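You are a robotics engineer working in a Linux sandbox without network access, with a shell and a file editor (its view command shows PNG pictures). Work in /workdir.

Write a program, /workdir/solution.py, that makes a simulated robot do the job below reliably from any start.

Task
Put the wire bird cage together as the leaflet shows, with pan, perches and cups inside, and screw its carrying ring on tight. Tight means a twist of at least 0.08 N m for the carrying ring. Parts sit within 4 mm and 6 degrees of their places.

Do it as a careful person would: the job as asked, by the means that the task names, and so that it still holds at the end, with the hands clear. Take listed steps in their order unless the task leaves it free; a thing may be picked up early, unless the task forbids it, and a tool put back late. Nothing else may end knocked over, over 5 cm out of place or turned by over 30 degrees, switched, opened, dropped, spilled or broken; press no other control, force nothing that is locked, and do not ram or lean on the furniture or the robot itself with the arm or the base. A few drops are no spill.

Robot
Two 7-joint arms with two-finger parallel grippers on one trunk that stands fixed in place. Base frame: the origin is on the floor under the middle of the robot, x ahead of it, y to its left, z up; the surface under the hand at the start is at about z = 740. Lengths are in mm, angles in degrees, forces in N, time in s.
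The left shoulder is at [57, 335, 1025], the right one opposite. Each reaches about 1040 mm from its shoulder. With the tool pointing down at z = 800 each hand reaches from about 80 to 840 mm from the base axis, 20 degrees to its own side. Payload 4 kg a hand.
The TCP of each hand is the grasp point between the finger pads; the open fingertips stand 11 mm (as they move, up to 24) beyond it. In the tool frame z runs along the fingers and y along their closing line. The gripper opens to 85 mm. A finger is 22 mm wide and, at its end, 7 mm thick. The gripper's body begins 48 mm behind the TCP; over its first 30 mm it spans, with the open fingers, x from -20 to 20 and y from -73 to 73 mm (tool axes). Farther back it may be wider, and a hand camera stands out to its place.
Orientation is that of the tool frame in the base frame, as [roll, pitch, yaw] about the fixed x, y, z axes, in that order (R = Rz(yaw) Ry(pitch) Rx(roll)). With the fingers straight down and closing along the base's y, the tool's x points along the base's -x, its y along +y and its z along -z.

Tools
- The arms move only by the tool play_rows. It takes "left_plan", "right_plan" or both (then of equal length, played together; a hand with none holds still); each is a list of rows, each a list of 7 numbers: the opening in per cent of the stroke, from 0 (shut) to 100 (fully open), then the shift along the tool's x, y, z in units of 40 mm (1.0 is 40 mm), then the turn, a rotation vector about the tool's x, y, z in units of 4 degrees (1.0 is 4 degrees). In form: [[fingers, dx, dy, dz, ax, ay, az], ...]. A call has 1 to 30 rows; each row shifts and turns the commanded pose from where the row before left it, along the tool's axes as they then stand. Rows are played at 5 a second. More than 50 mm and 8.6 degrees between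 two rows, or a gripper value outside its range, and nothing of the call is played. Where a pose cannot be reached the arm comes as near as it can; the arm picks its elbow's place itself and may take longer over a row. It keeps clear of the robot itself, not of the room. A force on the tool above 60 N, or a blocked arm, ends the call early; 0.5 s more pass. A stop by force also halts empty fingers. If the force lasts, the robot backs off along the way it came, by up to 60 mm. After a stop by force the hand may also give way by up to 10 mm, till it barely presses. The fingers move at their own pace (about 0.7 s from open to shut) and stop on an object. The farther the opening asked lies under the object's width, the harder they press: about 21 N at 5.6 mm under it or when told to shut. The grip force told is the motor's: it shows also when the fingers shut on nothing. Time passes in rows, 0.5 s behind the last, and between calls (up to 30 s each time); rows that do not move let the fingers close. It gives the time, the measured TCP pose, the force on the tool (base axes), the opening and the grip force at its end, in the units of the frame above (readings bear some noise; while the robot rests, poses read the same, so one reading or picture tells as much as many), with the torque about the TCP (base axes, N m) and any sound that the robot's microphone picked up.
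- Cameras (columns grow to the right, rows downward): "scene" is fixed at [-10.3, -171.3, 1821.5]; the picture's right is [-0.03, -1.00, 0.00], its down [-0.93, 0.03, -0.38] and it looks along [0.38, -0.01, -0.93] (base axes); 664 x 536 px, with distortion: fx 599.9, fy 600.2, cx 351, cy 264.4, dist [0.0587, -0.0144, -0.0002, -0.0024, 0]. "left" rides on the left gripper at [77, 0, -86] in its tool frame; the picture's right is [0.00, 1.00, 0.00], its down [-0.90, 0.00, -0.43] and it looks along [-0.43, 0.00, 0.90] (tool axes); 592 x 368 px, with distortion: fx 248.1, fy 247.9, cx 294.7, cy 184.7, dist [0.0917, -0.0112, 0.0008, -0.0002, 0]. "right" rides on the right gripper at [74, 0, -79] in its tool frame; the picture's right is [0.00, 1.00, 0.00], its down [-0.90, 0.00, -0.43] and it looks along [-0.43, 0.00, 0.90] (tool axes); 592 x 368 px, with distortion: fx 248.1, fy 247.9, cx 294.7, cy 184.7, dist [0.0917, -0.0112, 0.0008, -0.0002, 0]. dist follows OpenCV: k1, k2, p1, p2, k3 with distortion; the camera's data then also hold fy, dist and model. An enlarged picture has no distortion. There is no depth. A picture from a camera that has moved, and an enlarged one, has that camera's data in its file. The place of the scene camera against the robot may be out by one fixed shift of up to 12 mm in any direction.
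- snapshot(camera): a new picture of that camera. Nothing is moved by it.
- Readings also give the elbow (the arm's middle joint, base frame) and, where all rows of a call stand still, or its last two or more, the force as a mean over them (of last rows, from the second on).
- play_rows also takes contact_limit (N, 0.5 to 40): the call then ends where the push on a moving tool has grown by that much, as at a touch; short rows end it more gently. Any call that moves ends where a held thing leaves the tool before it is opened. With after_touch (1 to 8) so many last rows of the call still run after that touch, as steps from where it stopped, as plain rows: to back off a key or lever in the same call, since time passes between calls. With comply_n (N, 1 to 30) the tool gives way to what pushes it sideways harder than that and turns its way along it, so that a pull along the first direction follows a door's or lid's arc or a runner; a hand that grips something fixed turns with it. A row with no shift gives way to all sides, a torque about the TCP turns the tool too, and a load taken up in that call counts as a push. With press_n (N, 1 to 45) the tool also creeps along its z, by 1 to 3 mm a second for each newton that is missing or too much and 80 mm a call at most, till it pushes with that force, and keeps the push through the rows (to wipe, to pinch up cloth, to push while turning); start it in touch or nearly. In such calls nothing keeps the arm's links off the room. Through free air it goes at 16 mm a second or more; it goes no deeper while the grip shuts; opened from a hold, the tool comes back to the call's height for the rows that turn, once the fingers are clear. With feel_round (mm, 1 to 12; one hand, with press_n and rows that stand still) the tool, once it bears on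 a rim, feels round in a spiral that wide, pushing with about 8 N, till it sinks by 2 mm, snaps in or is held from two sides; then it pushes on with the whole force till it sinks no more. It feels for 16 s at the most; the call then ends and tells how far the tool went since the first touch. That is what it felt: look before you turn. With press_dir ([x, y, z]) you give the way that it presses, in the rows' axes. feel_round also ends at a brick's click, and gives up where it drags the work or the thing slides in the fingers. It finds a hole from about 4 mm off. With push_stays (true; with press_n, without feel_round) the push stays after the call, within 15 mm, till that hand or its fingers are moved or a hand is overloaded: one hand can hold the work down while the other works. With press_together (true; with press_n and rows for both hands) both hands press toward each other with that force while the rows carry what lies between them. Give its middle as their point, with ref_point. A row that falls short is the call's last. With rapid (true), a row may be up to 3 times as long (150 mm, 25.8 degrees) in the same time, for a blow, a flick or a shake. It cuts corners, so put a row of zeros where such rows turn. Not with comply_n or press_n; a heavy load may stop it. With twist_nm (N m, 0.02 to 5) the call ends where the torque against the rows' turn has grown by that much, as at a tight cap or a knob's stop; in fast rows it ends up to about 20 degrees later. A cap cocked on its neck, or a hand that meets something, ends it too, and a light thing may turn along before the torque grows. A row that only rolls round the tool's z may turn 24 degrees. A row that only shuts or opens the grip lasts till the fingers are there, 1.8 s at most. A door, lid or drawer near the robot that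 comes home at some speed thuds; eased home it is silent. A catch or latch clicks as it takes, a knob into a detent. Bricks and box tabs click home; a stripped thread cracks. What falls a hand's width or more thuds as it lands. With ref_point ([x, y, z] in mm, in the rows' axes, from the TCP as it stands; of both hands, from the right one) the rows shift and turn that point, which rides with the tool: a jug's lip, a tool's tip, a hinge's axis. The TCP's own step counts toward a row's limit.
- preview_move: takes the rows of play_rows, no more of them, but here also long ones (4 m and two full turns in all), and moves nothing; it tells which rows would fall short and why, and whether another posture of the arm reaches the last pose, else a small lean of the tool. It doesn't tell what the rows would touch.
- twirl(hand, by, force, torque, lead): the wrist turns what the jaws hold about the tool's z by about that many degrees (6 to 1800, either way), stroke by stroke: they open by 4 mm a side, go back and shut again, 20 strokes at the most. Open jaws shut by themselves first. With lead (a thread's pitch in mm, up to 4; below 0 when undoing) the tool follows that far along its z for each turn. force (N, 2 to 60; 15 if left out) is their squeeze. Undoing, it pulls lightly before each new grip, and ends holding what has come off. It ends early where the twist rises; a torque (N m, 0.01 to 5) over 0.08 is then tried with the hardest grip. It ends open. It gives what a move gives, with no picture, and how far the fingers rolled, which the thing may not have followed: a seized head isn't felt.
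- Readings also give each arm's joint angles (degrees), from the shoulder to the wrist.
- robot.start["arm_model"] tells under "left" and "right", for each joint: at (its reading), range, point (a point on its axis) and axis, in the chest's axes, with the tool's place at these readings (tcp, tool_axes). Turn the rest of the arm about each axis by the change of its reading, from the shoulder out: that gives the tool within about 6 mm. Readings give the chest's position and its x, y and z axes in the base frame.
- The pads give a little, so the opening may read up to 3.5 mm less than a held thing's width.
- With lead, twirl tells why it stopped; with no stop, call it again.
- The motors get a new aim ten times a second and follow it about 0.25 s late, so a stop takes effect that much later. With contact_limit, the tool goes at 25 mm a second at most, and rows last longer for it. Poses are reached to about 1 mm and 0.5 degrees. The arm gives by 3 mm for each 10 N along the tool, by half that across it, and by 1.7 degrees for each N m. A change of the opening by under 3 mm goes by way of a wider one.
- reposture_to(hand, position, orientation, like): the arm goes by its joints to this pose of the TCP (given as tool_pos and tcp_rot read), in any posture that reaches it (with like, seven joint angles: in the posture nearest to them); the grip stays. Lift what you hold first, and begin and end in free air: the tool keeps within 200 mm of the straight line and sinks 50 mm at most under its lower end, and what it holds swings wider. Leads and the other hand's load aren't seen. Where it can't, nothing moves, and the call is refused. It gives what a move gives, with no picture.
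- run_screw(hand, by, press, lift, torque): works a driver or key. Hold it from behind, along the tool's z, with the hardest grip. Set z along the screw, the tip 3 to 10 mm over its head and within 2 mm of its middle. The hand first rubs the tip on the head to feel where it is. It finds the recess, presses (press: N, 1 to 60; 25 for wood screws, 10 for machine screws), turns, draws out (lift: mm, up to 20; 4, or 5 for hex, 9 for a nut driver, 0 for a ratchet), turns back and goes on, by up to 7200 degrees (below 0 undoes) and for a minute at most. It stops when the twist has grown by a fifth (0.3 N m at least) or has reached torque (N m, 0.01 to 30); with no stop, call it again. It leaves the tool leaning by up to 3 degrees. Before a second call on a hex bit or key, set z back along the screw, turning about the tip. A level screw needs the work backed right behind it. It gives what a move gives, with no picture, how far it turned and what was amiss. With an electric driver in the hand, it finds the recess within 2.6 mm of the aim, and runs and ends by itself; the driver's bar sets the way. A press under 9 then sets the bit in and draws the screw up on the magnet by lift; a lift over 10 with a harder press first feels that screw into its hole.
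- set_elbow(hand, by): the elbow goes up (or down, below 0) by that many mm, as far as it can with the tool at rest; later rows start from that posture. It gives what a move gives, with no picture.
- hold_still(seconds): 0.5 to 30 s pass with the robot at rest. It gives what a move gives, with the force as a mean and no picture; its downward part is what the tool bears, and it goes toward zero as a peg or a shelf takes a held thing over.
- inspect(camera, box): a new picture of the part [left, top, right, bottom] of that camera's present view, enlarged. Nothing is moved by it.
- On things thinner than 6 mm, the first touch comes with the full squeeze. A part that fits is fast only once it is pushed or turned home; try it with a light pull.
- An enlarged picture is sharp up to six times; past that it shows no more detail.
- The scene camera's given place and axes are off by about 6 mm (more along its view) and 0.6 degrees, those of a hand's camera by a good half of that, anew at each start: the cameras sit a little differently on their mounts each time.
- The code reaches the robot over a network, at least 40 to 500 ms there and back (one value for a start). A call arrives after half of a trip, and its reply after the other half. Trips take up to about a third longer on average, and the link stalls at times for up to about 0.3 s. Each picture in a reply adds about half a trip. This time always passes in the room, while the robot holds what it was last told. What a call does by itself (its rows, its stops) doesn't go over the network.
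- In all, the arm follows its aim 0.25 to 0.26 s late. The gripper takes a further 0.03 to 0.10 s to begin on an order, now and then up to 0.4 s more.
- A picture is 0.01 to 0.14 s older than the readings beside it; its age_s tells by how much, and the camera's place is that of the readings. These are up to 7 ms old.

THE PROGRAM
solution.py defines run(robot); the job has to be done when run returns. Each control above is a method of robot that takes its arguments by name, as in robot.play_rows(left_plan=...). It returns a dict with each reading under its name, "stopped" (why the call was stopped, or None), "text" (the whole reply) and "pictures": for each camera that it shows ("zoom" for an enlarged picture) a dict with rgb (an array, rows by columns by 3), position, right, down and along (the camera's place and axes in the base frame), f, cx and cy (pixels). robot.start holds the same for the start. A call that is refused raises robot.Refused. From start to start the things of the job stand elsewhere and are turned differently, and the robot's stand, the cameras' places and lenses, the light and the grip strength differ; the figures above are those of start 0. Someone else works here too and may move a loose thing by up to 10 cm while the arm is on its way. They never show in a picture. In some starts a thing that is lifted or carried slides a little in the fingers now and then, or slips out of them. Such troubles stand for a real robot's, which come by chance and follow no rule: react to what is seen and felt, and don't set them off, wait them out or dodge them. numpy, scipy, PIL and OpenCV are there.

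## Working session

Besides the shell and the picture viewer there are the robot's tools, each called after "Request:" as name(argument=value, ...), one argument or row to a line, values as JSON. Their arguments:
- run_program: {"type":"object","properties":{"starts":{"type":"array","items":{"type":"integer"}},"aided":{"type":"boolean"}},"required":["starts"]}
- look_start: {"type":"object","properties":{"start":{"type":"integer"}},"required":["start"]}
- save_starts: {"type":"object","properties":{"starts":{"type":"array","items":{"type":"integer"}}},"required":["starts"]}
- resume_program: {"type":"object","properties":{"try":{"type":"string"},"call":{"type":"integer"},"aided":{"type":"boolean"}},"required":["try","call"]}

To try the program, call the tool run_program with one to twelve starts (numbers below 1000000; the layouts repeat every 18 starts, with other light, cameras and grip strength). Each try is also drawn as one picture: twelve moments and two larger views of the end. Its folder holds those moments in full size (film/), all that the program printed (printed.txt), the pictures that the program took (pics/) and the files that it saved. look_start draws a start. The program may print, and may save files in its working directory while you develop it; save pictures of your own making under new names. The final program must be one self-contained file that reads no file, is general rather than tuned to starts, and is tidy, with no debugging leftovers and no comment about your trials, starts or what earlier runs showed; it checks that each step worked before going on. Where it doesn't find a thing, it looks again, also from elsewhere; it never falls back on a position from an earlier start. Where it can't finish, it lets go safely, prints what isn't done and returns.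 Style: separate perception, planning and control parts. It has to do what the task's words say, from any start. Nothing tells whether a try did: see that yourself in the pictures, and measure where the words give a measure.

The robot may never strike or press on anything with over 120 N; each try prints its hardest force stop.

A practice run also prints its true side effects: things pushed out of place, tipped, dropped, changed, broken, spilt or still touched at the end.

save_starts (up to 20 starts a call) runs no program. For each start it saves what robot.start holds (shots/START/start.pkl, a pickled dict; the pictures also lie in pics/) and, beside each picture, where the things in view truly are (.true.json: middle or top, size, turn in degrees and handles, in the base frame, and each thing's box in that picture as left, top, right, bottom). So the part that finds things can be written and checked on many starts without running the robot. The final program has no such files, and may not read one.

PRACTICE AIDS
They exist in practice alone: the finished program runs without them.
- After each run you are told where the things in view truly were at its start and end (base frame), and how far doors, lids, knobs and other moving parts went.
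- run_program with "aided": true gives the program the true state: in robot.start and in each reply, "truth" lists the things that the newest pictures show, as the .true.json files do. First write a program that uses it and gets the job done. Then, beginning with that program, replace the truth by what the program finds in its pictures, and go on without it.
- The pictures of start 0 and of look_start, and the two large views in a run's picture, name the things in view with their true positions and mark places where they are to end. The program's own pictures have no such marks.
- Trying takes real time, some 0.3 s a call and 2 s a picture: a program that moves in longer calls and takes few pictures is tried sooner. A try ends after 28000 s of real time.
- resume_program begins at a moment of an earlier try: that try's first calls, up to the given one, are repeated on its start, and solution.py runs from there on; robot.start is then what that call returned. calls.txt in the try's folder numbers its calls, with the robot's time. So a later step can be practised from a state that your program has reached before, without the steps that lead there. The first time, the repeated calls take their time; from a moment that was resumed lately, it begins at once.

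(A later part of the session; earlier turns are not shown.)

```bash
cd /workdir && cat src/a_geometry.py src/b_shapes.py
```

```text
import contextlib
import itertools
from dataclasses import dataclass, field
from functools import cached_property, lru_cache

import cv2
import numpy as np
from scipy.sparse.csgraph import dijkstra
from scipy.spatial.transform import Rotation


# ----------------------------------------------------------------------------
# Rigid frames (4 x 4 matrices; mm and degrees)
# ----------------------------------------------------------------------------

X, Y, Z = np.eye(3)
SAME = np.eye(4)


def frame(axes=np.eye(3), origin=(0, 0, 0)):
    result = np.eye(4)
    result[:3, :3] = axes
    result[:3, 3] = origin
    return result


def shift(x=0.0, y=0.0, z=0.0):
    return frame(origin=(x, y, z))


def turn(axis, degrees):
    return frame(Rotation.from_rotvec(np.multiply(axis, degrees), degrees=True).as_matrix())


def level(x, y, z, yaw):
    return shift(x, y, z) @ turn(Z, yaw)


def inverse(pose):
    return frame(pose[:3, :3].T, -pose[:3, :3].T @ pose[:3, 3])


def carry(pose, points):
    """Points of the frame `pose`, expressed in its parent."""
    return np.asarray(points, float) @ pose[:3, :3].T + pose[:3, 3]


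def from_twist(twist):
    """The frame for three shifts and a rotation vector."""
    return frame(Rotation.from_rotvec(twist[3:], degrees=True).as_matrix(), twist[:3])


def to_twist(pose):
    return np.r_[pose[:3, 3], Rotation.from_matrix(pose[:3, :3]).as_rotvec(degrees=True)]


def apart(first, second):
    """Distance and angle between two frames."""
    twist = to_twist(inverse(first) @ second)
    return np.linalg.norm(twist[:3]), np.linalg.norm(twist[3:])


def unit(vectors):
    vectors = np.asarray(vectors, float)
    return vectors / np.maximum(np.linalg.norm(vectors, axis=-1, keepdims=True), 1e-9)


def angle_between(first, second):
    return np.degrees(np.arccos(np.clip((unit(first) * unit(second)).sum(-1), -1, 1)))


def heading(vector):
    return np.degrees(np.arctan2(vector[1], vector[0]))


def lean(pose):
    """Angle between a frame's z and the vertical."""
    return angle_between(pose[:3, 2], Z)


def levelled(pose):
    return level(*pose[:3, 3], heading(pose[:3, 0]))


def wrapped(degrees, period=360):
    return (degrees + period / 2) % period - period / 2


# ----------------------------------------------------------------------------
# Perception: the shapes of the kit's parts and of the hand
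# ----------------------------------------------------------------------------

class Shape:
    """A rigid thing as the camera sees it: edges, wires, boxes and a body of revolution about z.

    `lines` are rows of two ends and a wire radius (0 for a plain edge); `boxes` and the
    `profile` of (radius, height) pairs are opaque; `bulk` are the boxes that a hand must avoid;
    `vague` are more lines, which help to spot the thing but not to measure it; a wall's
    `fittings` are the shape of the wires that tell its kind and its sides apart.
    """

    def __init__(self, lines=(), boxes=(), profile=(), bulk=None, vague=(), fittings=None):
        self.fittings = fittings
        self.lines, self.vague = (np.array(rows, float).reshape(-1, 7) for rows in (lines, vague))
        self.boxes = np.array(boxes, float).reshape(-1, 2, 3)
        self.profile = np.array(profile, float).reshape(-1, 2)
        ends = np.vstack([self.lines[:, :3] - self.lines[:, 6:], self.lines[:, 3:6] + self.lines[:, 6:],
                          self.boxes.reshape(-1, 3), np.reshape([] if bulk is None else bulk, (-1, 3)),
                          *(np.c_[side * self.profile[:, [0, 0]], self.profile[:, 1]] for side in (-1, 1))])
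        self.low, self.high = ends.min(0), ends.max(0)
        self.middle, self.radius = (self.low + self.high) / 2, np.linalg.norm(self.high - self.low) / 2
        self.corners = np.array(list(itertools.product(*zip(self.low, self.high))))
        self.bulk = np.array([(self.low, self.high)] if bulk is None else bulk, float)

    @cached_property
    def skin(self):
        """Points all over the faces of the bulk."""
        points = []
        for low, high in self.bulk:
            grid = np.stack(np.meshgrid(*(np.linspace(a, b, 2 + int((b - a) // 16)) for a, b in zip(low, high))), -1)
            points.append(grid[((grid == low) | (grid == high)).any(-1)])
        return np.vstack(points)

    def distance(self, points):
        """How far the nearest of the points is from the bulk (negative inside)."""
        beyond = np.maximum(self.bulk[:, 0, None] - points, points - self.bulk[:, 1, None])
        return (np.linalg.norm(np.maximum(beyond, 0), axis=-1) + np.minimum(beyond.max(-1), 0)).min()

    def flanks(self, eye):
        """The straight sides of the body of revolution, as seen from `eye`."""
        lines = []
        for (r0, z0), (r1, z1) in zip(self.profile, self.profile[1:]):
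            if z1 - z0 < 4:
                continue
            cosine = (r0 + (r1 - r0) * (eye[2] - z0) / (z1 - z0)) / max(np.hypot(*eye[:2]), 1e-6)
            if abs(cosine) < 1:
                for angle in np.arctan2(eye[1], eye[0]) + np.array([-1, 1]) * np.arccos(cosine):
                    c, s = np.cos(angle), np.sin(angle)
                    lines.append((r0 * c, r0 * s, z0, r1 * c, r1 * s, z1, 0))
        return np.array(lines).reshape(-1, 7)

    def outline(self, eye, spacing, roughly=False):
        """Points, directions and wire radii along all lines that `eye` can see."""
        vague = self.vague if roughly else self.vague[:0]
        lines = np.vstack([vague, self.lines, self.flanks(eye)])
        spans = lines[:, 3:6] - lines[:, :3]
        ends = np.cumsum(np.linalg.norm(spans, axis=1))
        walked = np.arange(spacing / 2, ends[-1], spacing)
        index = np.searchsorted(ends, walked)
        tangents = unit(spans)[index]
        points = lines[index, 3:6] - tangents * (ends[index] - walked)[:, None]
        seen = (index < len(vague)) | ~self.hides(points, eye)
        return points[seen], tangents[seen], lines[index, 6][seen]

    def hides(self, points, eye):
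        """Which points have an opaque part of this shape between them and `eye`."""
        way = eye - points
        way = np.where(abs(way) < 1e-9, 1e-9, way)
        hidden = np.zeros(len(points), bool)
        for low, high in self.boxes:
            first, second = (low + 0.1 - points) / way, (high - 0.1 - points) / way
            enter, leave = np.minimum(first, second).max(1), np.maximum(first, second).min(1)
            hidden |= (leave > np.maximum(enter, 0)) & (enter < 1)
        if len(self.profile):
            radii, heights = self.profile.T
            size = max(np.ptp(heights), radii.max())
            nearest = np.maximum(((np.array([0, 0, heights.mean()]) - points) * unit(way)).sum(1) - 1.2 * size, 0)
            steps = nearest[:, None] + np.r_[0.5, 1, np.linspace(2, 2.4 * size, 16)]
            probes = points[:, None] + unit(way)[:, None] * steps[..., None]
            wall = np.interp(probes[..., 2], heights, radii)
            between = (probes[..., 2] > heights[0] + 0.1) & (probes[..., 2] < heights[-1] - 0.1)
            hidden |= (between & (np.hypot(probes[..., 0], probes[..., 1]) < wall - 0.15)).any(1)
        return hidden


def chain(points, radius=0.0):
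    return [(*a, *b, radius) for a, b in zip(points, points[1:])]


def loop(points, radius=0.0):
    return chain([*points, points[0]], radius)


def arc(radius, first, last, steps, pose=SAME):
    angles = np.radians(np.linspace(first, last, steps + 1))
    return list(carry(pose, np.c_[np.cos(angles), np.sin(angles), 0 * angles] * radius))


def circle(radius, pose=SAME, wire=0.0):
    return chain(arc(radius, 0, 360, 36, pose), wire)


def box(xs, ys, zs):
    return tuple(zip(sorted(xs), sorted(ys), sorted(zs)))


def centred(half_x, half_y, zs):
    return box((-half_x, half_x), (-half_y, half_y), zs)


def lid(of_box, wire=0.0):
    """The four upper edges of a box."""
    (x0, y0, _), (x1, y1, z) = of_box
    return loop([(x0, y0, z), (x1, y0, z), (x1, y1, z), (x0, y1, z)], wire)


# The base's frame: origin under its middle, x along its length.
FLOOR_Z = 14.0
POST_TOP = 156.0
WALL_AT = (100.0, 70.0)

# A wall's frame: origin in the middle of its lower edge, x along it, y toward the inside of the cage.
WALL_HEIGHT, WIRE, BAR, BAR_PITCH = 140.0, 1.5, 0.8, 13.32
HOOK_X, HOOK_Y, PERCH_Z = 40.0, 7.8, 91.0
HOLDER_X, HOLDER_Y, HOLDER_Z = 30.0, 22.7, 100.0

CUP_RADIUS, CUP_STEP, CUP_HEIGHT = 18.5, 16.0, 32.0
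NUT_RADIUS, NUT_HEIGHT, LOOP_Z = 12.0, 12.0, 31.0
HUB_RADIUS, HUB_TOP, STUD_TOP = 12.5, 76.0, 85.0
PAN_HALF, PAN_HEIGHT = (90.3, 60.2), 18.0
BOARD_TOP = 9.0


def base_shape():
    """The plate with four posts; each post has a slot toward either neighbour."""
    plate = centred(117.1, 87.1, (0, FLOOR_Z - 0.9))
    lines, boxes, bulk = lid(plate), [plate], [plate]
    inner, bottom, slot, outer = -7.9, -3.45, 2.12, 7.9
    section = np.array([(outer, outer), (inner, outer), (inner, slot), (bottom, slot), (bottom, -slot),
                        (inner, -slot), (inner, inner), (-slot, inner), (-slot, bottom), (slot, bottom),
                        (slot, inner), (outer, inner)])
    blocks = np.array([(bottom, outer, bottom, outer), (inner, bottom, slot, outer), (slot, outer, inner, bottom),
                       (inner, -slot, inner, -slot), (inner, outer, inner, outer)])
    for sides in itertools.product((-1, 1), repeat=2):
        corners = (section + WALL_AT) * sides
        lines += loop([(x, y, POST_TOP) for x, y in corners])
        lines += [(x, y, FLOOR_Z + 20, x, y, POST_TOP - 2, 0) for x, y in corners[[0, 1, 2, 5, 6, 7, 10, 11]]]
        *pieces, post = (box((block[:2] + WALL_AT[0]) * sides[0], (block[2:] + WALL_AT[1]) * sides[1],
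                             (FLOOR_Z, POST_TOP)) for block in blocks)
        boxes += pieces
        bulk.append(post)
    return Shape(lines, boxes, bulk=bulk)


def wall_shape(half_width, fittings):
    """A wire frame with upright bars, two rails and the wires of its fittings."""
    end, top, bars = half_width - WIRE, WALL_HEIGHT - WIRE, int(half_width / 14)
    lines = loop([(-end, 0, WIRE), (end, 0, WIRE), (end, 0, top), (-end, 0, top)], WIRE)
    lines += [(x, 0, 4, x, 0, top - 3, BAR) for x in BAR_PITCH * np.arange(-bars, bars + 1)]
    lines += [(3 - end, 0, z, end - 3, 0, z, 1.05) for z in (30, 100)]
    extra = Shape(fittings)
    return Shape(lines + fittings, bulk=[centred(half_width, WIRE, (0, WALL_HEIGHT)), (extra.low, extra.high)],
                 fittings=extra)


def hook_wires():
    bend = [(-9.5, 0, 11), *arc(6.8, 180, 360, 6, turn(X, 90)), (9.5, 0, 11)]
    return [line for x in (-HOOK_X, HOOK_X) for line in chain(list(carry(shift(x, HOOK_Y, PERCH_Z + 1), bend)), 1.0)]


def holder_wires():
    return [line for x in (-HOLDER_X, HOLDER_X) for line in circle(17, shift(x, HOLDER_Y, HOLDER_Z), 1.0)]


def door_wires():
    return loop([(33.4, 0, 30), *arc(33.4, 0, 180, 12, shift(z=79.8) @ turn(X, 90)), (-33.4, 0, 30)], 1.9)


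def roof_shape():
    """A frame with a dome of wires that meet under the hub."""
    rim = 9.7
    outer, inner = centred(110.9, 80.9, (0, rim)), centred(96.8, 66.8, (0, rim))
    lines = lid(outer) + lid(inner) + lid(centred(110.9, 80.9, (0, 0))) + lid(centred(73.8, 51.7, (0, 42.1)), 0.9)
    lines += circle(HUB_RADIUS, shift(z=HUB_TOP)) + circle(17, shift(z=57.8))
    dome = [(99, 69, 31), (88, 61, 43), (74, 52, 51), (52, 36, 58), (13, 13, STUD_TOP)]
    boxes = [box((-110.9, 110.9), (side * 66.8, side * 80.9), (0, rim)) for side in (-1, 1)]
    boxes += [box((side * 96.8, side * 110.9), (-80.9, 80.9), (0, rim)) for side in (-1, 1)]
    return Shape(lines, boxes, [(17, 54), (17, 57.8), (HUB_RADIUS, 57.8), (HUB_RADIUS, HUB_TOP)],
                 [outer] + [centred(x, y, (0, z)) for x, y, z in dome])


def pan_shape():
    corner = 6.0
    rim = [point for k, sides in enumerate([(1, 1), (-1, 1), (-1, -1), (1, -1)]) for point in
           arc(corner, 90 * k, 90 * k + 90, 3, shift(*np.multiply(np.subtract(PAN_HALF, corner), sides), PAN_HEIGHT))]
    x, y = np.subtract(PAN_HALF, 1)
    floor, upright = centred(x, y, (0, 1)), (0, PAN_HEIGHT)
    sides = [solid for side in (-1, 1) for solid in (box((-x, x), (side * y, side * (y + 1)), upright),
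                                                     box((side * x, side * (x + 1)), (-y, y), upright))]
    return Shape(loop(rim), [centred(x, y, (0, PAN_HEIGHT - 1))], bulk=[floor, *sides], vague=lid(floor))


def cup_shape():
    lines = circle(10.8) + circle(CUP_RADIUS, shift(z=CUP_STEP))
    lines += circle(CUP_RADIUS, shift(z=CUP_HEIGHT)) + circle(16.1, shift(z=CUP_HEIGHT))
    return Shape(lines, profile=[(10.8, 0), (14.7, 8), (14.7, CUP_STEP), (CUP_RADIUS, CUP_STEP),
                                 (CUP_RADIUS, CUP_HEIGHT)])


def ring_shape():
    """A knurled nut under a loop that stands in its x-z plane."""
    lines = circle(NUT_RADIUS) + circle(NUT_RADIUS, shift(z=NUT_HEIGHT))
    lines += circle(16, shift(z=LOOP_Z) @ turn(X, 90), 2.2)
    return Shape(lines, profile=[(NUT_RADIUS, 0), (NUT_RADIUS, NUT_HEIGHT), (5, 15)])


def perch_shape():
    """A rod along z, with its origin in the middle."""
    return Shape(circle(5, shift(z=-67)) + circle(5, shift(z=67)), profile=[(5, -67), (5, 67)])


RACK_SLOTS = (-115.0, -40.0, 55.4, 125.5)
RACK_MIDDLE = -35.0
RACK_PERCHES = (72.0, 115.0)
LYING = turn(X, 90)


def rack_shape():
    """The board with a pair of rails for each wall and two cradles for each perch."""
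    board = centred(140, 165, (0, BOARD_TOP))
    rails = [box((RACK_MIDDLE - 55, RACK_MIDDLE + 55), (y + 2.45 * side, y + 11 * side), (BOARD_TOP, 31))
             for y in RACK_SLOTS for side in (-1, 1)]
    cradles = [box((x - 10, x + 10), (y - 5, y + 5), (BOARD_TOP, 26)) for x in RACK_PERCHES for y in (-35, -125)]
    return Shape([line for solid in [board] + rails for line in lid(solid)], [board] + rails,
                 bulk=[board] + rails + cradles)


def leaflet_shape():
    """A sheet that leans back on its stand, with the lines between its pictures."""
    half, sheet = 210.0, shift(0, -96.5, 2) @ turn(X, 63.1)
    strokes = [[(-half, 191), (-half, 0), (half, 0), (half, 191)], [(-half, 101), (half, 101)],
               [(-half, 191), (half, 191)], [(0, 0), (0, 191)], *([(x, 101), (x, 191)] for x in (-99.5, 99.5))]
    lines = [line for stroke in strokes for line in chain(list(carry(sheet, [(x, y, 0) for x, y in stroke])))]
    steps = carry(sheet, np.outer(np.linspace(0, 295, 7), Y))
    return Shape(lines, bulk=[box((-half, half), (y, 96), (0, z)) for y, z in zip(steps[:, 1], steps[1:, 2])])


BASE, ROOF, PAN, CUP = base_shape(), roof_shape(), pan_shape(), cup_shape()
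RING, PERCH, RACK, LEAFLET = ring_shape(), perch_shape(), rack_shape(), leaflet_shape()
LONG_WALL = wall_shape(95.85, hook_wires())
RINGED_WALL = wall_shape(65.85, holder_wires())
DOOR_WALL = wall_shape(65.85, door_wires())

FULL_GAP = 85.0


def fingertip(gap):
    """How far the fingertips stand beyond the TCP at an opening."""
    return np.sqrt(57.5 ** 2 - (gap / 2 - 5.7) ** 2) - 33.1


def pads_shape():
    """The edges of the open finger pads that the hand's own camera sees, in the tool frame."""
    tip, root, lines = 8.7, -28.7, []
    for side in (-1, 1):
        face, seam, back = side * 42.55, side * 44.03, side * 49.07
        lines += [(8, face, tip, -8, face, tip, 0), (-10.92, face, tip - 3, -10.92, face, root + 4, 0)]
        lines += [(10.92, y, tip - 5, 10.92, y, root + 2, 0) for y in (seam, back)]
        lines += [(10.92, seam, z, 10.92, back, z, 0) for z in (tip - 3.43, root)]
    return Shape(lines)


PADS = pads_shape()


@lru_cache(maxsize=None)
def hand_shape(gap):
    """The gripper, its camera and the wrist, in the tool frame."""
    half, tip = gap / 2, fingertip(gap)
    solids = [centred(40, 44, (-135, -80)), box((-58, -30), (-16, 16), (-135, -74)), centred(48, 48, (-355, -125))]
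    knuckle, crank = np.array([half + 32, tip - 48]), np.array([max(half + 32, 65), -61 - 0.28 * gap])
    links = np.linspace(knuckle, crank, 4)
    for side in (-1, 1):
        solids += [box((-11, 11), (side * half, side * (half + 7)), (tip - 40, tip)),
                   box((-7, 7), (side * (half + 7), side * (half + 13)), (tip - 42, tip - 9)),
                   box((-19, 19), (side * half, side * (half + 18)), (tip - 58, tip - 40)),
                   box((-19, 19), (side * max(half - 22, 0), side * (half + 18)), (-98, tip - 56))]
        solids += [box((-11, 11), (side * half, side * out), (-98, front + 2))
                   for out, front in zip(links[1:, 0], links[:-1, 1])]
    camera = [box((60, 102), (-15, 15), (-112, -72)), box((30, 92), (-47, 47), (-175, -108))]
    return Shape(boxes=solids, bulk=solids + camera)
```

```bash
cd /workdir && cat src/c_fitting.py src/d_spotting.py
```

```text
# ----------------------------------------------------------------------------
# Perception: fitting a shape's outline to pictures
# ----------------------------------------------------------------------------

class View:
    """A picture without distortion and the frame of its camera (x right, y down, z ahead).

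    `screens` are the (pose, shape) pairs of the hands, which hide what lies behind them.
    """

    def __init__(self, picture, pose, screens=()):
        self.rgb, self.focal = picture["rgb"], picture["f"]
        self.centre = np.array([picture["cx"], picture["cy"]]) - 0.5
        self.size = np.array(self.rgb.shape[1::-1])
        self.pose, self.eye, self.screens = pose, pose[:3, 3], list(screens)

    @cached_property
    def smooth(self):
        return cv2.GaussianBlur(self.rgb.astype(np.float32), (0, 0), 0.8)

    def project(self, points):
        """Pixels and depths of points."""
        local = carry(inverse(self.pose), points)
        depth = np.maximum(local[..., 2], 1e-3)
        return local[..., :2] / depth[..., None] * self.focal + self.centre, depth

    def ray(self, pixels):
        flat = (np.asarray(pixels, float) - self.centre) / self.focal
        return unit(np.concatenate([flat, np.ones_like(flat[..., :1])], -1) @ self.pose[:3, :3].T)

    def at_height(self, pixels, height):
        ray = self.ray(pixels)
        return self.eye + ray * (height - self.eye[2]) / np.minimum(ray[..., 2:], -1e-3)

    def shows(self, points, others=()):
        """Which points are inside the picture and hidden neither by a hand nor by `others`."""
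        pixels, depth = self.project(points)
        seen = (depth > 30) & np.all((pixels > 3) & (pixels < self.size - 4), axis=-1)
        for pose, shape in [*self.screens, *others]:
            back = inverse(pose)
            seen[seen] = ~shape.hides(carry(back, points[seen]), carry(back, self.eye))
        return seen


class Trace:
    """The outline of a shape at a pose in one view, with the edge strength across it."""

    MOST_POINTS = 600

    def __init__(self, view, shape, pose, others=()):
        self.view = view
        eye = carry(inverse(pose), view.eye)
        spacing = np.clip(4 * np.linalg.norm(eye - shape.middle) / view.focal, 0.5, 5)
        points, tangents, radii = shape.outline(eye, spacing)
        pixels, depth = view.project(carry(pose, points))
        run = view.project(carry(pose, points + 0.2 * tangents))[0] - pixels
        broadside = np.linalg.norm(run, axis=1) * depth / view.focal > 0.04
        keep = np.flatnonzero(view.shows(carry(pose, points), others) & broadside)
        if len(keep) > self.MOST_POINTS:
            keep = keep[np.linspace(0, len(keep) - 1, self.MOST_POINTS).astype(int)]
        self.points, self.pixels, self.along = points[keep], pixels[keep], unit(run[keep])
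        self.across = self.along[:, ::-1] * [1, -1]
        self.scale = view.focal / depth[keep]
        self.half_width = radii[keep] * self.scale
        self.trust, self.found = np.zeros(len(keep)), self.pixels

    def __len__(self):
        return len(self.points)

    def strength(self, reach):
        """Edge strength (0 to 1) at whole-pixel offsets from -reach to reach across each point."""
        wire = np.where(self.half_width > 0, np.hypot(self.half_width, 0.8), 0)[:, None]

        def slope(offsets):
            rise = 0
            for along, side in itertools.product((-1.5, 0, 1.5), (-1, 1)):
                at = (self.pixels[:, None] + (offsets + 0.7 * side)[..., None] * self.across[:, None]
                      + along * self.along[:, None]).astype(np.float32)
                rise = rise + side * cv2.remap(self.view.smooth, at[..., 0], at[..., 1], cv2.INTER_LINEAR,
                                               borderMode=cv2.BORDER_REPLICATE)
            return np.linalg.norm(rise, axis=-1) / 3

        offsets = np.arange(-reach, reach + 1.0)
        value = slope(offsets - wire)
        if wire.any():
            value = np.sqrt(value * slope(offsets + wire))
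        return value / (value + 25)

    def match(self, tolerance):
        """Finds the best edge within about `tolerance` mm of each point."""
        spread = np.maximum(tolerance * self.scale, 1.0)
        reach = int(np.ceil(2 * spread.max())) + 1
        value = self.strength(reach)
        left, middle, right = value[:, :-2], value[:, 1:-1], value[:, 2:]
        offsets = np.arange(1 - reach, reach) + 0.5 * (right - left) / np.maximum(2 * middle - left - right, 1e-6)
        peak = (middle >= left) & (middle > right) & (middle > 0.2)
        merit = np.where(peak, middle * np.exp(-0.5 * np.minimum((offsets / spread[:, None]) ** 2, 50)), 0)
        rows, best = np.arange(len(self)), merit.argmax(1)
        self.trust = np.where(merit[rows, best] > 0.02, middle[rows, best], 0)
        self.found = self.pixels + np.where(self.trust > 0, offsets[rows, best], 0)[:, None] * self.across

    def misfit(self, pose):
        """How far (px) each point lies from its matched edge at that pose."""
        return ((self.view.project(carry(pose, self.points))[0] - self.found) * self.across).sum(1)

    def on_edge(self, pose):
        return (self.trust > 0) & (abs(self.misfit(pose)) < np.maximum(0.45 * self.scale, 0.9))

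    def rates(self, pose):
        """Pixels across the outline for a small twist of the shape."""
        relative = inverse(self.view.pose) @ pose
        local = carry(relative, self.points)
        flat = local[:, :2] / local[:, 2:]
        pull = np.c_[self.across, -(self.across * flat).sum(1)] * self.view.focal / local[:, 2:] @ relative[:3, :3]
        return np.c_[pull, np.radians(np.cross(self.points, pull))]


@dataclass
class Fit:
    """Where a shape was found. `quality` is the share of its outline that lies on edges."""
    pose: np.ndarray
    quality: float = 0.0
    traces: list = field(default_factory=list)


def leeway(spread, about=SAME):
    """The twists by which a shape may be off: `spread` (three shifts, three turns) in its frame `about`."""
    axes = about[:3, :3]
    swing = np.radians(np.cross(about[:3, 3], axes.T).T)
    return np.block([[axes, swing], [np.zeros((3, 3)), axes]]) * np.maximum(spread, 1e-3)


def trace_all(views, shape, pose, others=()):
    traces = (Trace(view, shape, pose, others) for view in views)
    return [trace for trace in traces if len(trace) >= 8]


def search(traces, pose, play):
    """The pose with the strongest outline within the leeway `play` of the given one."""
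    random = np.random.default_rng(0)
    rates = [trace.rates(pose) @ play for trace in traces]
    reaches = [int(np.clip(2.5 * np.linalg.norm(rate, axis=1).max(), 4, 150)) for rate in rates]
    profiles = [trace.strength(reach).astype(np.float32) for trace, reach in zip(traces, reaches)]
    profiles = [profile - cv2.blur(profile, (41, 1)) * 0.7 for profile in profiles]
    in_mm = np.vstack([rate / trace.scale[:, None] for rate, trace in zip(rates, traces)])
    stiffness = in_mm.T @ in_mm / len(in_mm)
    tries = np.vstack([np.zeros(6), random.normal(size=(2000, 6))])
    for blur in np.geomspace(max(0.22 * np.sqrt(np.trace(stiffness)), 0.3), 0.2, 7):
        score = -0.003 * (tries ** 2).sum(1)
        for trace, rate, reach, profile in zip(traces, rates, reaches, profiles):
            soft = cv2.GaussianBlur(profile, (0, 1), max(blur * np.median(trace.scale), 0.5))
            rows = np.arange(0, len(trace), 2)
            columns = np.clip(np.rint(tries @ rate[rows].T).astype(int) + reach, 0, 2 * reach)
            score = score + soft[rows, columns].sum(1) * 2 / len(in_mm)
        best = tries[np.argsort(-score)[:80]]
        jitter = np.linalg.cholesky(np.linalg.inv(stiffness / blur ** 2 + 4 * np.eye(6)))
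        tries = np.vstack([best, np.repeat(best, 8, 0) + 0.6 * random.normal(size=(640, 6)) @ jitter.T])
    return pose @ from_twist(play @ best[0])


def adjust(traces, pose, guess, play, tolerance):
    """Robust least squares on matched traces, held loosely to the guess."""
    for softening in (2, 1, 1):
        normal, pull = np.eye(6), -np.linalg.solve(play, to_twist(inverse(guess) @ pose))
        for trace in traces:
            misfit, rate = trace.misfit(pose), trace.rates(pose) @ play
            outlying = misfit / np.maximum(0.5 * tolerance * trace.scale, 0.6) / softening
            weight = trace.trust / (0.25 + (0.15 * trace.scale) ** 2) / (1 + outlying ** 2) * min(1, 150 / len(trace))
            normal = normal + rate.T @ (rate * weight[:, None])
            pull = pull - rate.T @ (misfit * weight)
        pose = pose @ from_twist(play @ np.linalg.solve(normal, pull))
    return pose


def locate(views, shape, guess, play, others=()):
    """Finds a shape within the leeway `play` of a guess. `others` are (pose, shape) pairs that may hide it."""
    pose = guess
    for share in (1, 0.3):
        traces = trace_all(views, shape, pose, others)
        if not traces:
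            return Fit(guess)
        pose = search(traces, pose, play * share)
    for tolerance in (0.8, 0.5, 0.35):
        traces = trace_all(views, shape, pose, others)
        if not traces:
            return Fit(guess)
        for trace in traces:
            trace.match(tolerance)
        pose = adjust(traces, pose, guess, play, tolerance)
    return Fit(pose, np.concatenate([trace.on_edge(pose) for trace in traces]).mean(), traces)



# ----------------------------------------------------------------------------
# Perception: spotting a shape anywhere on the table
# ----------------------------------------------------------------------------

BEARINGS, STRETCHES = 8, 8
SIGHTLINES = unit([way for way in itertools.product(range(-2, 3), repeat=3) if max(map(abs, way)) == 2])
SMALL = 50.0    # things within this radius show as round spots
FLAT = 15.0     # things may lie on what is lower than this


@lru_cache(maxsize=None)
def sketch(shape, sightline, count=72):
    """Columns of `count` points of a shape's outline and then of their directions, as seen along a sightline."""
    eye = shape.middle + 450 * SIGHTLINES[sightline]
    points, tangents, _ = shape.outline(eye, (shape.high - shape.low).max() / 100, roughly=True)
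    keep = np.flatnonzero(abs(tangents @ SIGHTLINES[sightline]) < 0.95)
    keep = keep[np.linspace(0, len(keep) - 1, count).astype(int)]
    return np.vstack([points[keep], tangents[keep]]).T.astype(np.float32)


class EdgeMap:
    """The edges of a view by direction, without those of the hands and of the `known` (pose, shape) pairs."""

    def __init__(self, view, known, table):
        self.view, self.scale, self.levels = view, view.focal / (1.1 * (view.eye[2] - table)), {}
        across, down = (cv2.Sobel(view.smooth, -1, *order, scale=1 / 8) for order in ((1, 0), (0, 1)))
        doubled = ((across + 1j * down) ** 2).sum(-1)
        slope = np.sqrt(abs(doubled))
        strength = slope ** 2 / (slope ** 2 + (3 + 0.05 * cv2.blur(view.smooth.mean(-1), (25, 25))) ** 2)
        self.open = np.zeros(strength.shape, np.uint8)
        self.open[2:-2, 2:-2] = 1
        solids = [(pose, solid) for pose, shape in view.screens for solid in shape.boxes]
        solids += [(pose, solid) for pose, shape in known for solid in shape.bulk
                   if solid[1, 2] > FLAT or lean(pose) > 20]
        for pose, (low, high) in solids:
            pixels, depth = view.project(carry(pose, list(itertools.product(*zip(low - 2, high + 2)))))
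            if depth.min() > 5:
                cv2.fillConvexPoly(self.open, cv2.convexHull(pixels.astype(np.int32)), 0)
        self.planes = [self.open * strength * np.maximum(-np.cos(np.angle(doubled) - 2 * np.pi * k / BEARINGS), 0) ** 2
                       for k in range(BEARINGS)]

    def level(self, tolerance):
        """How much more than by chance there is an edge within `tolerance` mm of each pixel."""
        if tolerance not in self.levels:
            size, wide = 2 * round(tolerance * self.scale) + 1, (round((8 * tolerance + 20) * self.scale),) * 2
            share = cv2.blur(self.open.astype(np.float32), wide) + 1e-3
            near = (self.open * cv2.blur(cv2.dilate(plane.astype(np.float32), np.ones((size, size))), (3, 3))
                    for plane in self.planes)
            self.levels[tolerance] = np.array([self.open * (plane - cv2.blur(plane, wide) / share) for plane in near])
        return self.levels[tolerance]

    def roundness(self, points):
        """For each point, how well edges of all directions gather about it, and whether it is in view."""
        pixels, _ = self.view.project(points)
        column, row = np.clip(pixels + 0.5, 0, self.view.size - 1).astype(int).T
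        return np.array([np.sort(self.level(16)[:, row, column], axis=0)[:3].mean(0), self.open[row, column]])

    def tally(self, shape, poses, tolerance):
        """For each pose and stretch of the shape's outline, its support and the share of it that is in view."""
        view, result = self.view, np.zeros((2, len(poses), STRETCHES), np.float32)
        middles = poses[:, :3, :3] @ shape.middle + poses[:, :3, 3]
        pixels, depth = view.project(middles)
        border = 0.7 * shape.radius * self.scale
        inside = np.flatnonzero(np.all((pixels > -border) & (pixels < view.size + border), axis=1) & (depth > 100))
        outward = np.einsum("ni,nij->nj", view.eye - middles[inside], poses[inside, :3, :3])
        sightlines = (outward @ SIGHTLINES.T).argmax(1)
        for sightline in np.unique(sightlines):
            rows = inside[sightlines == sightline]
            relative = (inverse(view.pose) @ poses[rows]).astype(np.float32)
            points, tangents = np.split(relative[:, :3, :3] @ sketch(shape, sightline), 2, axis=2)
            points = points + relative[:, :3, 3:]
            flat = points[:, :2] / np.maximum(points[:, 2:], 1)
            run = tangents[:, :2] - flat * tangents[:, 2:]
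            bearing = np.rint(np.arctan2(run[:, 1], run[:, 0]) * (BEARINGS / np.pi)).astype(int) % BEARINGS
            column, row = (np.clip(flat[:, k] * view.focal + float(view.centre[k] + 0.5), 0, view.size[k] - 1)
                           .astype(int) for k in (0, 1))
            for total, values in zip(result, (self.level(tolerance)[bearing, row, column], self.open[row, column])):
                total[rows] = values.reshape(len(rows), STRETCHES, -1).mean(2)
        return result


def wall_rests(shape):
    """Flat on its back, or propped up by its fittings."""
    propped = np.degrees(np.arctan2(shape.high[1] - WIRE, shape.fittings.middle[2]))
    return [(LYING, 360), (turn(X, propped - 90), 360)]


# The ways in which a shape may be tipped on the table, each with the yaw after which it looks the same again.
RESTS = {BASE: [(SAME, 180)], ROOF: [(SAME, 180)], PAN: [(SAME, 180)], RACK: [(SAME, 360)],
         LEAFLET: [(turn(Z, -135), 90)], PERCH: [(LYING, 180)],
         CUP: [(SAME, 1), (turn(X, 65), 360), (LYING, 360)],
         RING: [(SAME, 180), (turn(X, 106), 360), (turn(Y, 79), 360)],
         **{wall: wall_rests(wall) for wall in (LONG_WALL, RINGED_WALL, DOOR_WALL)}}


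def lowest(shape, pose):
    """The height of a shape's lowest point."""
    return min([*(carry(pose, shape.lines[:, :3])[:, 2] - shape.lines[:, 6]), *carry(pose, shape.boxes)[..., 2].flat])


def resting(pose, aside, height, tilt, yaw):
    """The leeway of a thing that rests at about that pose."""
    return leeway((aside, aside, height, tilt, tilt, yaw), frame(pose[:3, :3].T))


def roughly(shape, pose):
    """The leeway of a thing whose place is known to a few mm."""
    tilt = 3 if lean(pose) > 20 else 2 if shape is ROOF or shape.fittings else 0.3
    return resting(pose, 3, 3, tilt, max(np.degrees(3 / shape.radius), 2))


def distinct(shape, poses, scores, spacing, count):
    """Indices of the best poses that put the shape's corners `spacing` apart."""
    order = np.argsort(-scores)[:200 * count]
    corners = poses[order, :3, :3] @ shape.corners.T + poses[order, :3, 3:]
    chosen, left = [], np.ones(len(order), bool)
    while left.any() and len(chosen) < count:
        best = left.argmax()
        chosen.append(order[best])
        left &= np.linalg.norm(corners - corners[best], axis=1).mean(1) > spacing
    return chosen


def spot(views, shape, area, heights, known, count=1):
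    """The likeliest poses of a shape that rests within an area (two corners) and between two heights."""
    maps = [EdgeMap(view, known, heights[0]) for view in views]
    step, random = np.clip(shape.radius / 9, 7, 22), np.random.default_rng(0)
    ways = np.array([turn(Z, yaw) @ shift(*-carry(tipped, shape.middle)[:2], -lowest(shape, tipped)) @ tipped
                     for tipped, period in RESTS[shape]
                     for yaw in np.arange(0, period, np.degrees(1.3 * step / shape.radius))], np.float32)

    def poses_of(tries):
        """From rows of x, y, z, more yaw and the number of a way of lying."""
        poses = ways[tries[:, 4].astype(int)]
        flat = (poses[:, 0] + 1j * poses[:, 1]) * np.exp(1j * tries[:, 3:4])
        poses[:, 0], poses[:, 1] = flat.real, flat.imag
        poses[:, :3, 3] += tries[:, :3]
        return poses

    def roundness(places):
        support, seen = sum(edges.roundness(places + 18 * Z) for edges in maps)
        return support / (seen + 0.5)

    def scores(tries, tolerance):
        poses = poses_of(tries)
        support, seen = sum(edges.tally(shape, poses, tolerance) for edges in maps)
        stretches = support / (seen + 1.0)
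        merit = stretches.mean(1) - 0.6 * stretches.std(1)
        return merit + 0.3 * roundness(tries[:, :3]) if shape.radius < SMALL else merit

    grid = np.meshgrid(*(np.arange(*ends, step) for ends in np.transpose(area)), np.mean(heights))
    places = np.stack(grid, -1).reshape(-1, 3)
    if shape.radius < SMALL:
        places = places[np.argsort(-roundness(places))[:600]]
    tries = np.array([(*place, 0, way) for place in places for way in range(len(ways))], np.float32)
    tries = tries[distinct(shape, poses_of(tries), scores(tries, 0.7 * step), 2 * step, 120)]
    for tolerance in step * np.repeat([0.45, 0.25, 0.12], 2):
        near = np.repeat(tries[:, None], 50, 1)
        near[:, 1:] += random.normal(size=near[:, 1:].shape) * tolerance * [1, 1, 1, 1 / shape.radius, 0]
        near[..., 2] = np.clip(near[..., 2], *heights)
        merit = scores(near.reshape(-1, 5), tolerance).reshape(len(tries), -1)
        tries = near[np.arange(len(near)), merit.argmax(1)]
        tries = tries[distinct(shape, poses_of(tries), merit.max(1), step, max(count, int(0.7 * len(tries))))]
    poses = poses_of(tries[:count]).astype(float)
    return [frame(Rotation.from_matrix(pose[:3, :3]).as_matrix(), pose[:3, 3]) for pose in poses]


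def recognise(views, shape, guesses, others):
    """The best fit of a shape near any of the guesses. A wall is also tried a bar further on and the other way round."""
    def near(guess):
        return locate(views, shape, guess, roughly(shape, guess), others)

    fit = max(map(near, guesses), key=lambda fit: fit.quality)
    if shape.fittings:
        for way in (-BAR_PITCH, BAR_PITCH):
            while (further := near(fit.pose @ shift(way))).quality > fit.quality + 0.02:
                fit = further
        front, back = (locate(views, shape.fittings, fit.pose @ turn(Z, yaw), leeway([0.4] * 3 + [0.1] * 3), others)
                       for yaw in (0, 180))
        if back.quality > front.quality + 0.15:
            fit.pose = fit.pose @ turn(Z, 180)
        if max(front.quality, back.quality) < 0.4:
            fit.quality = 0
    return fit
```

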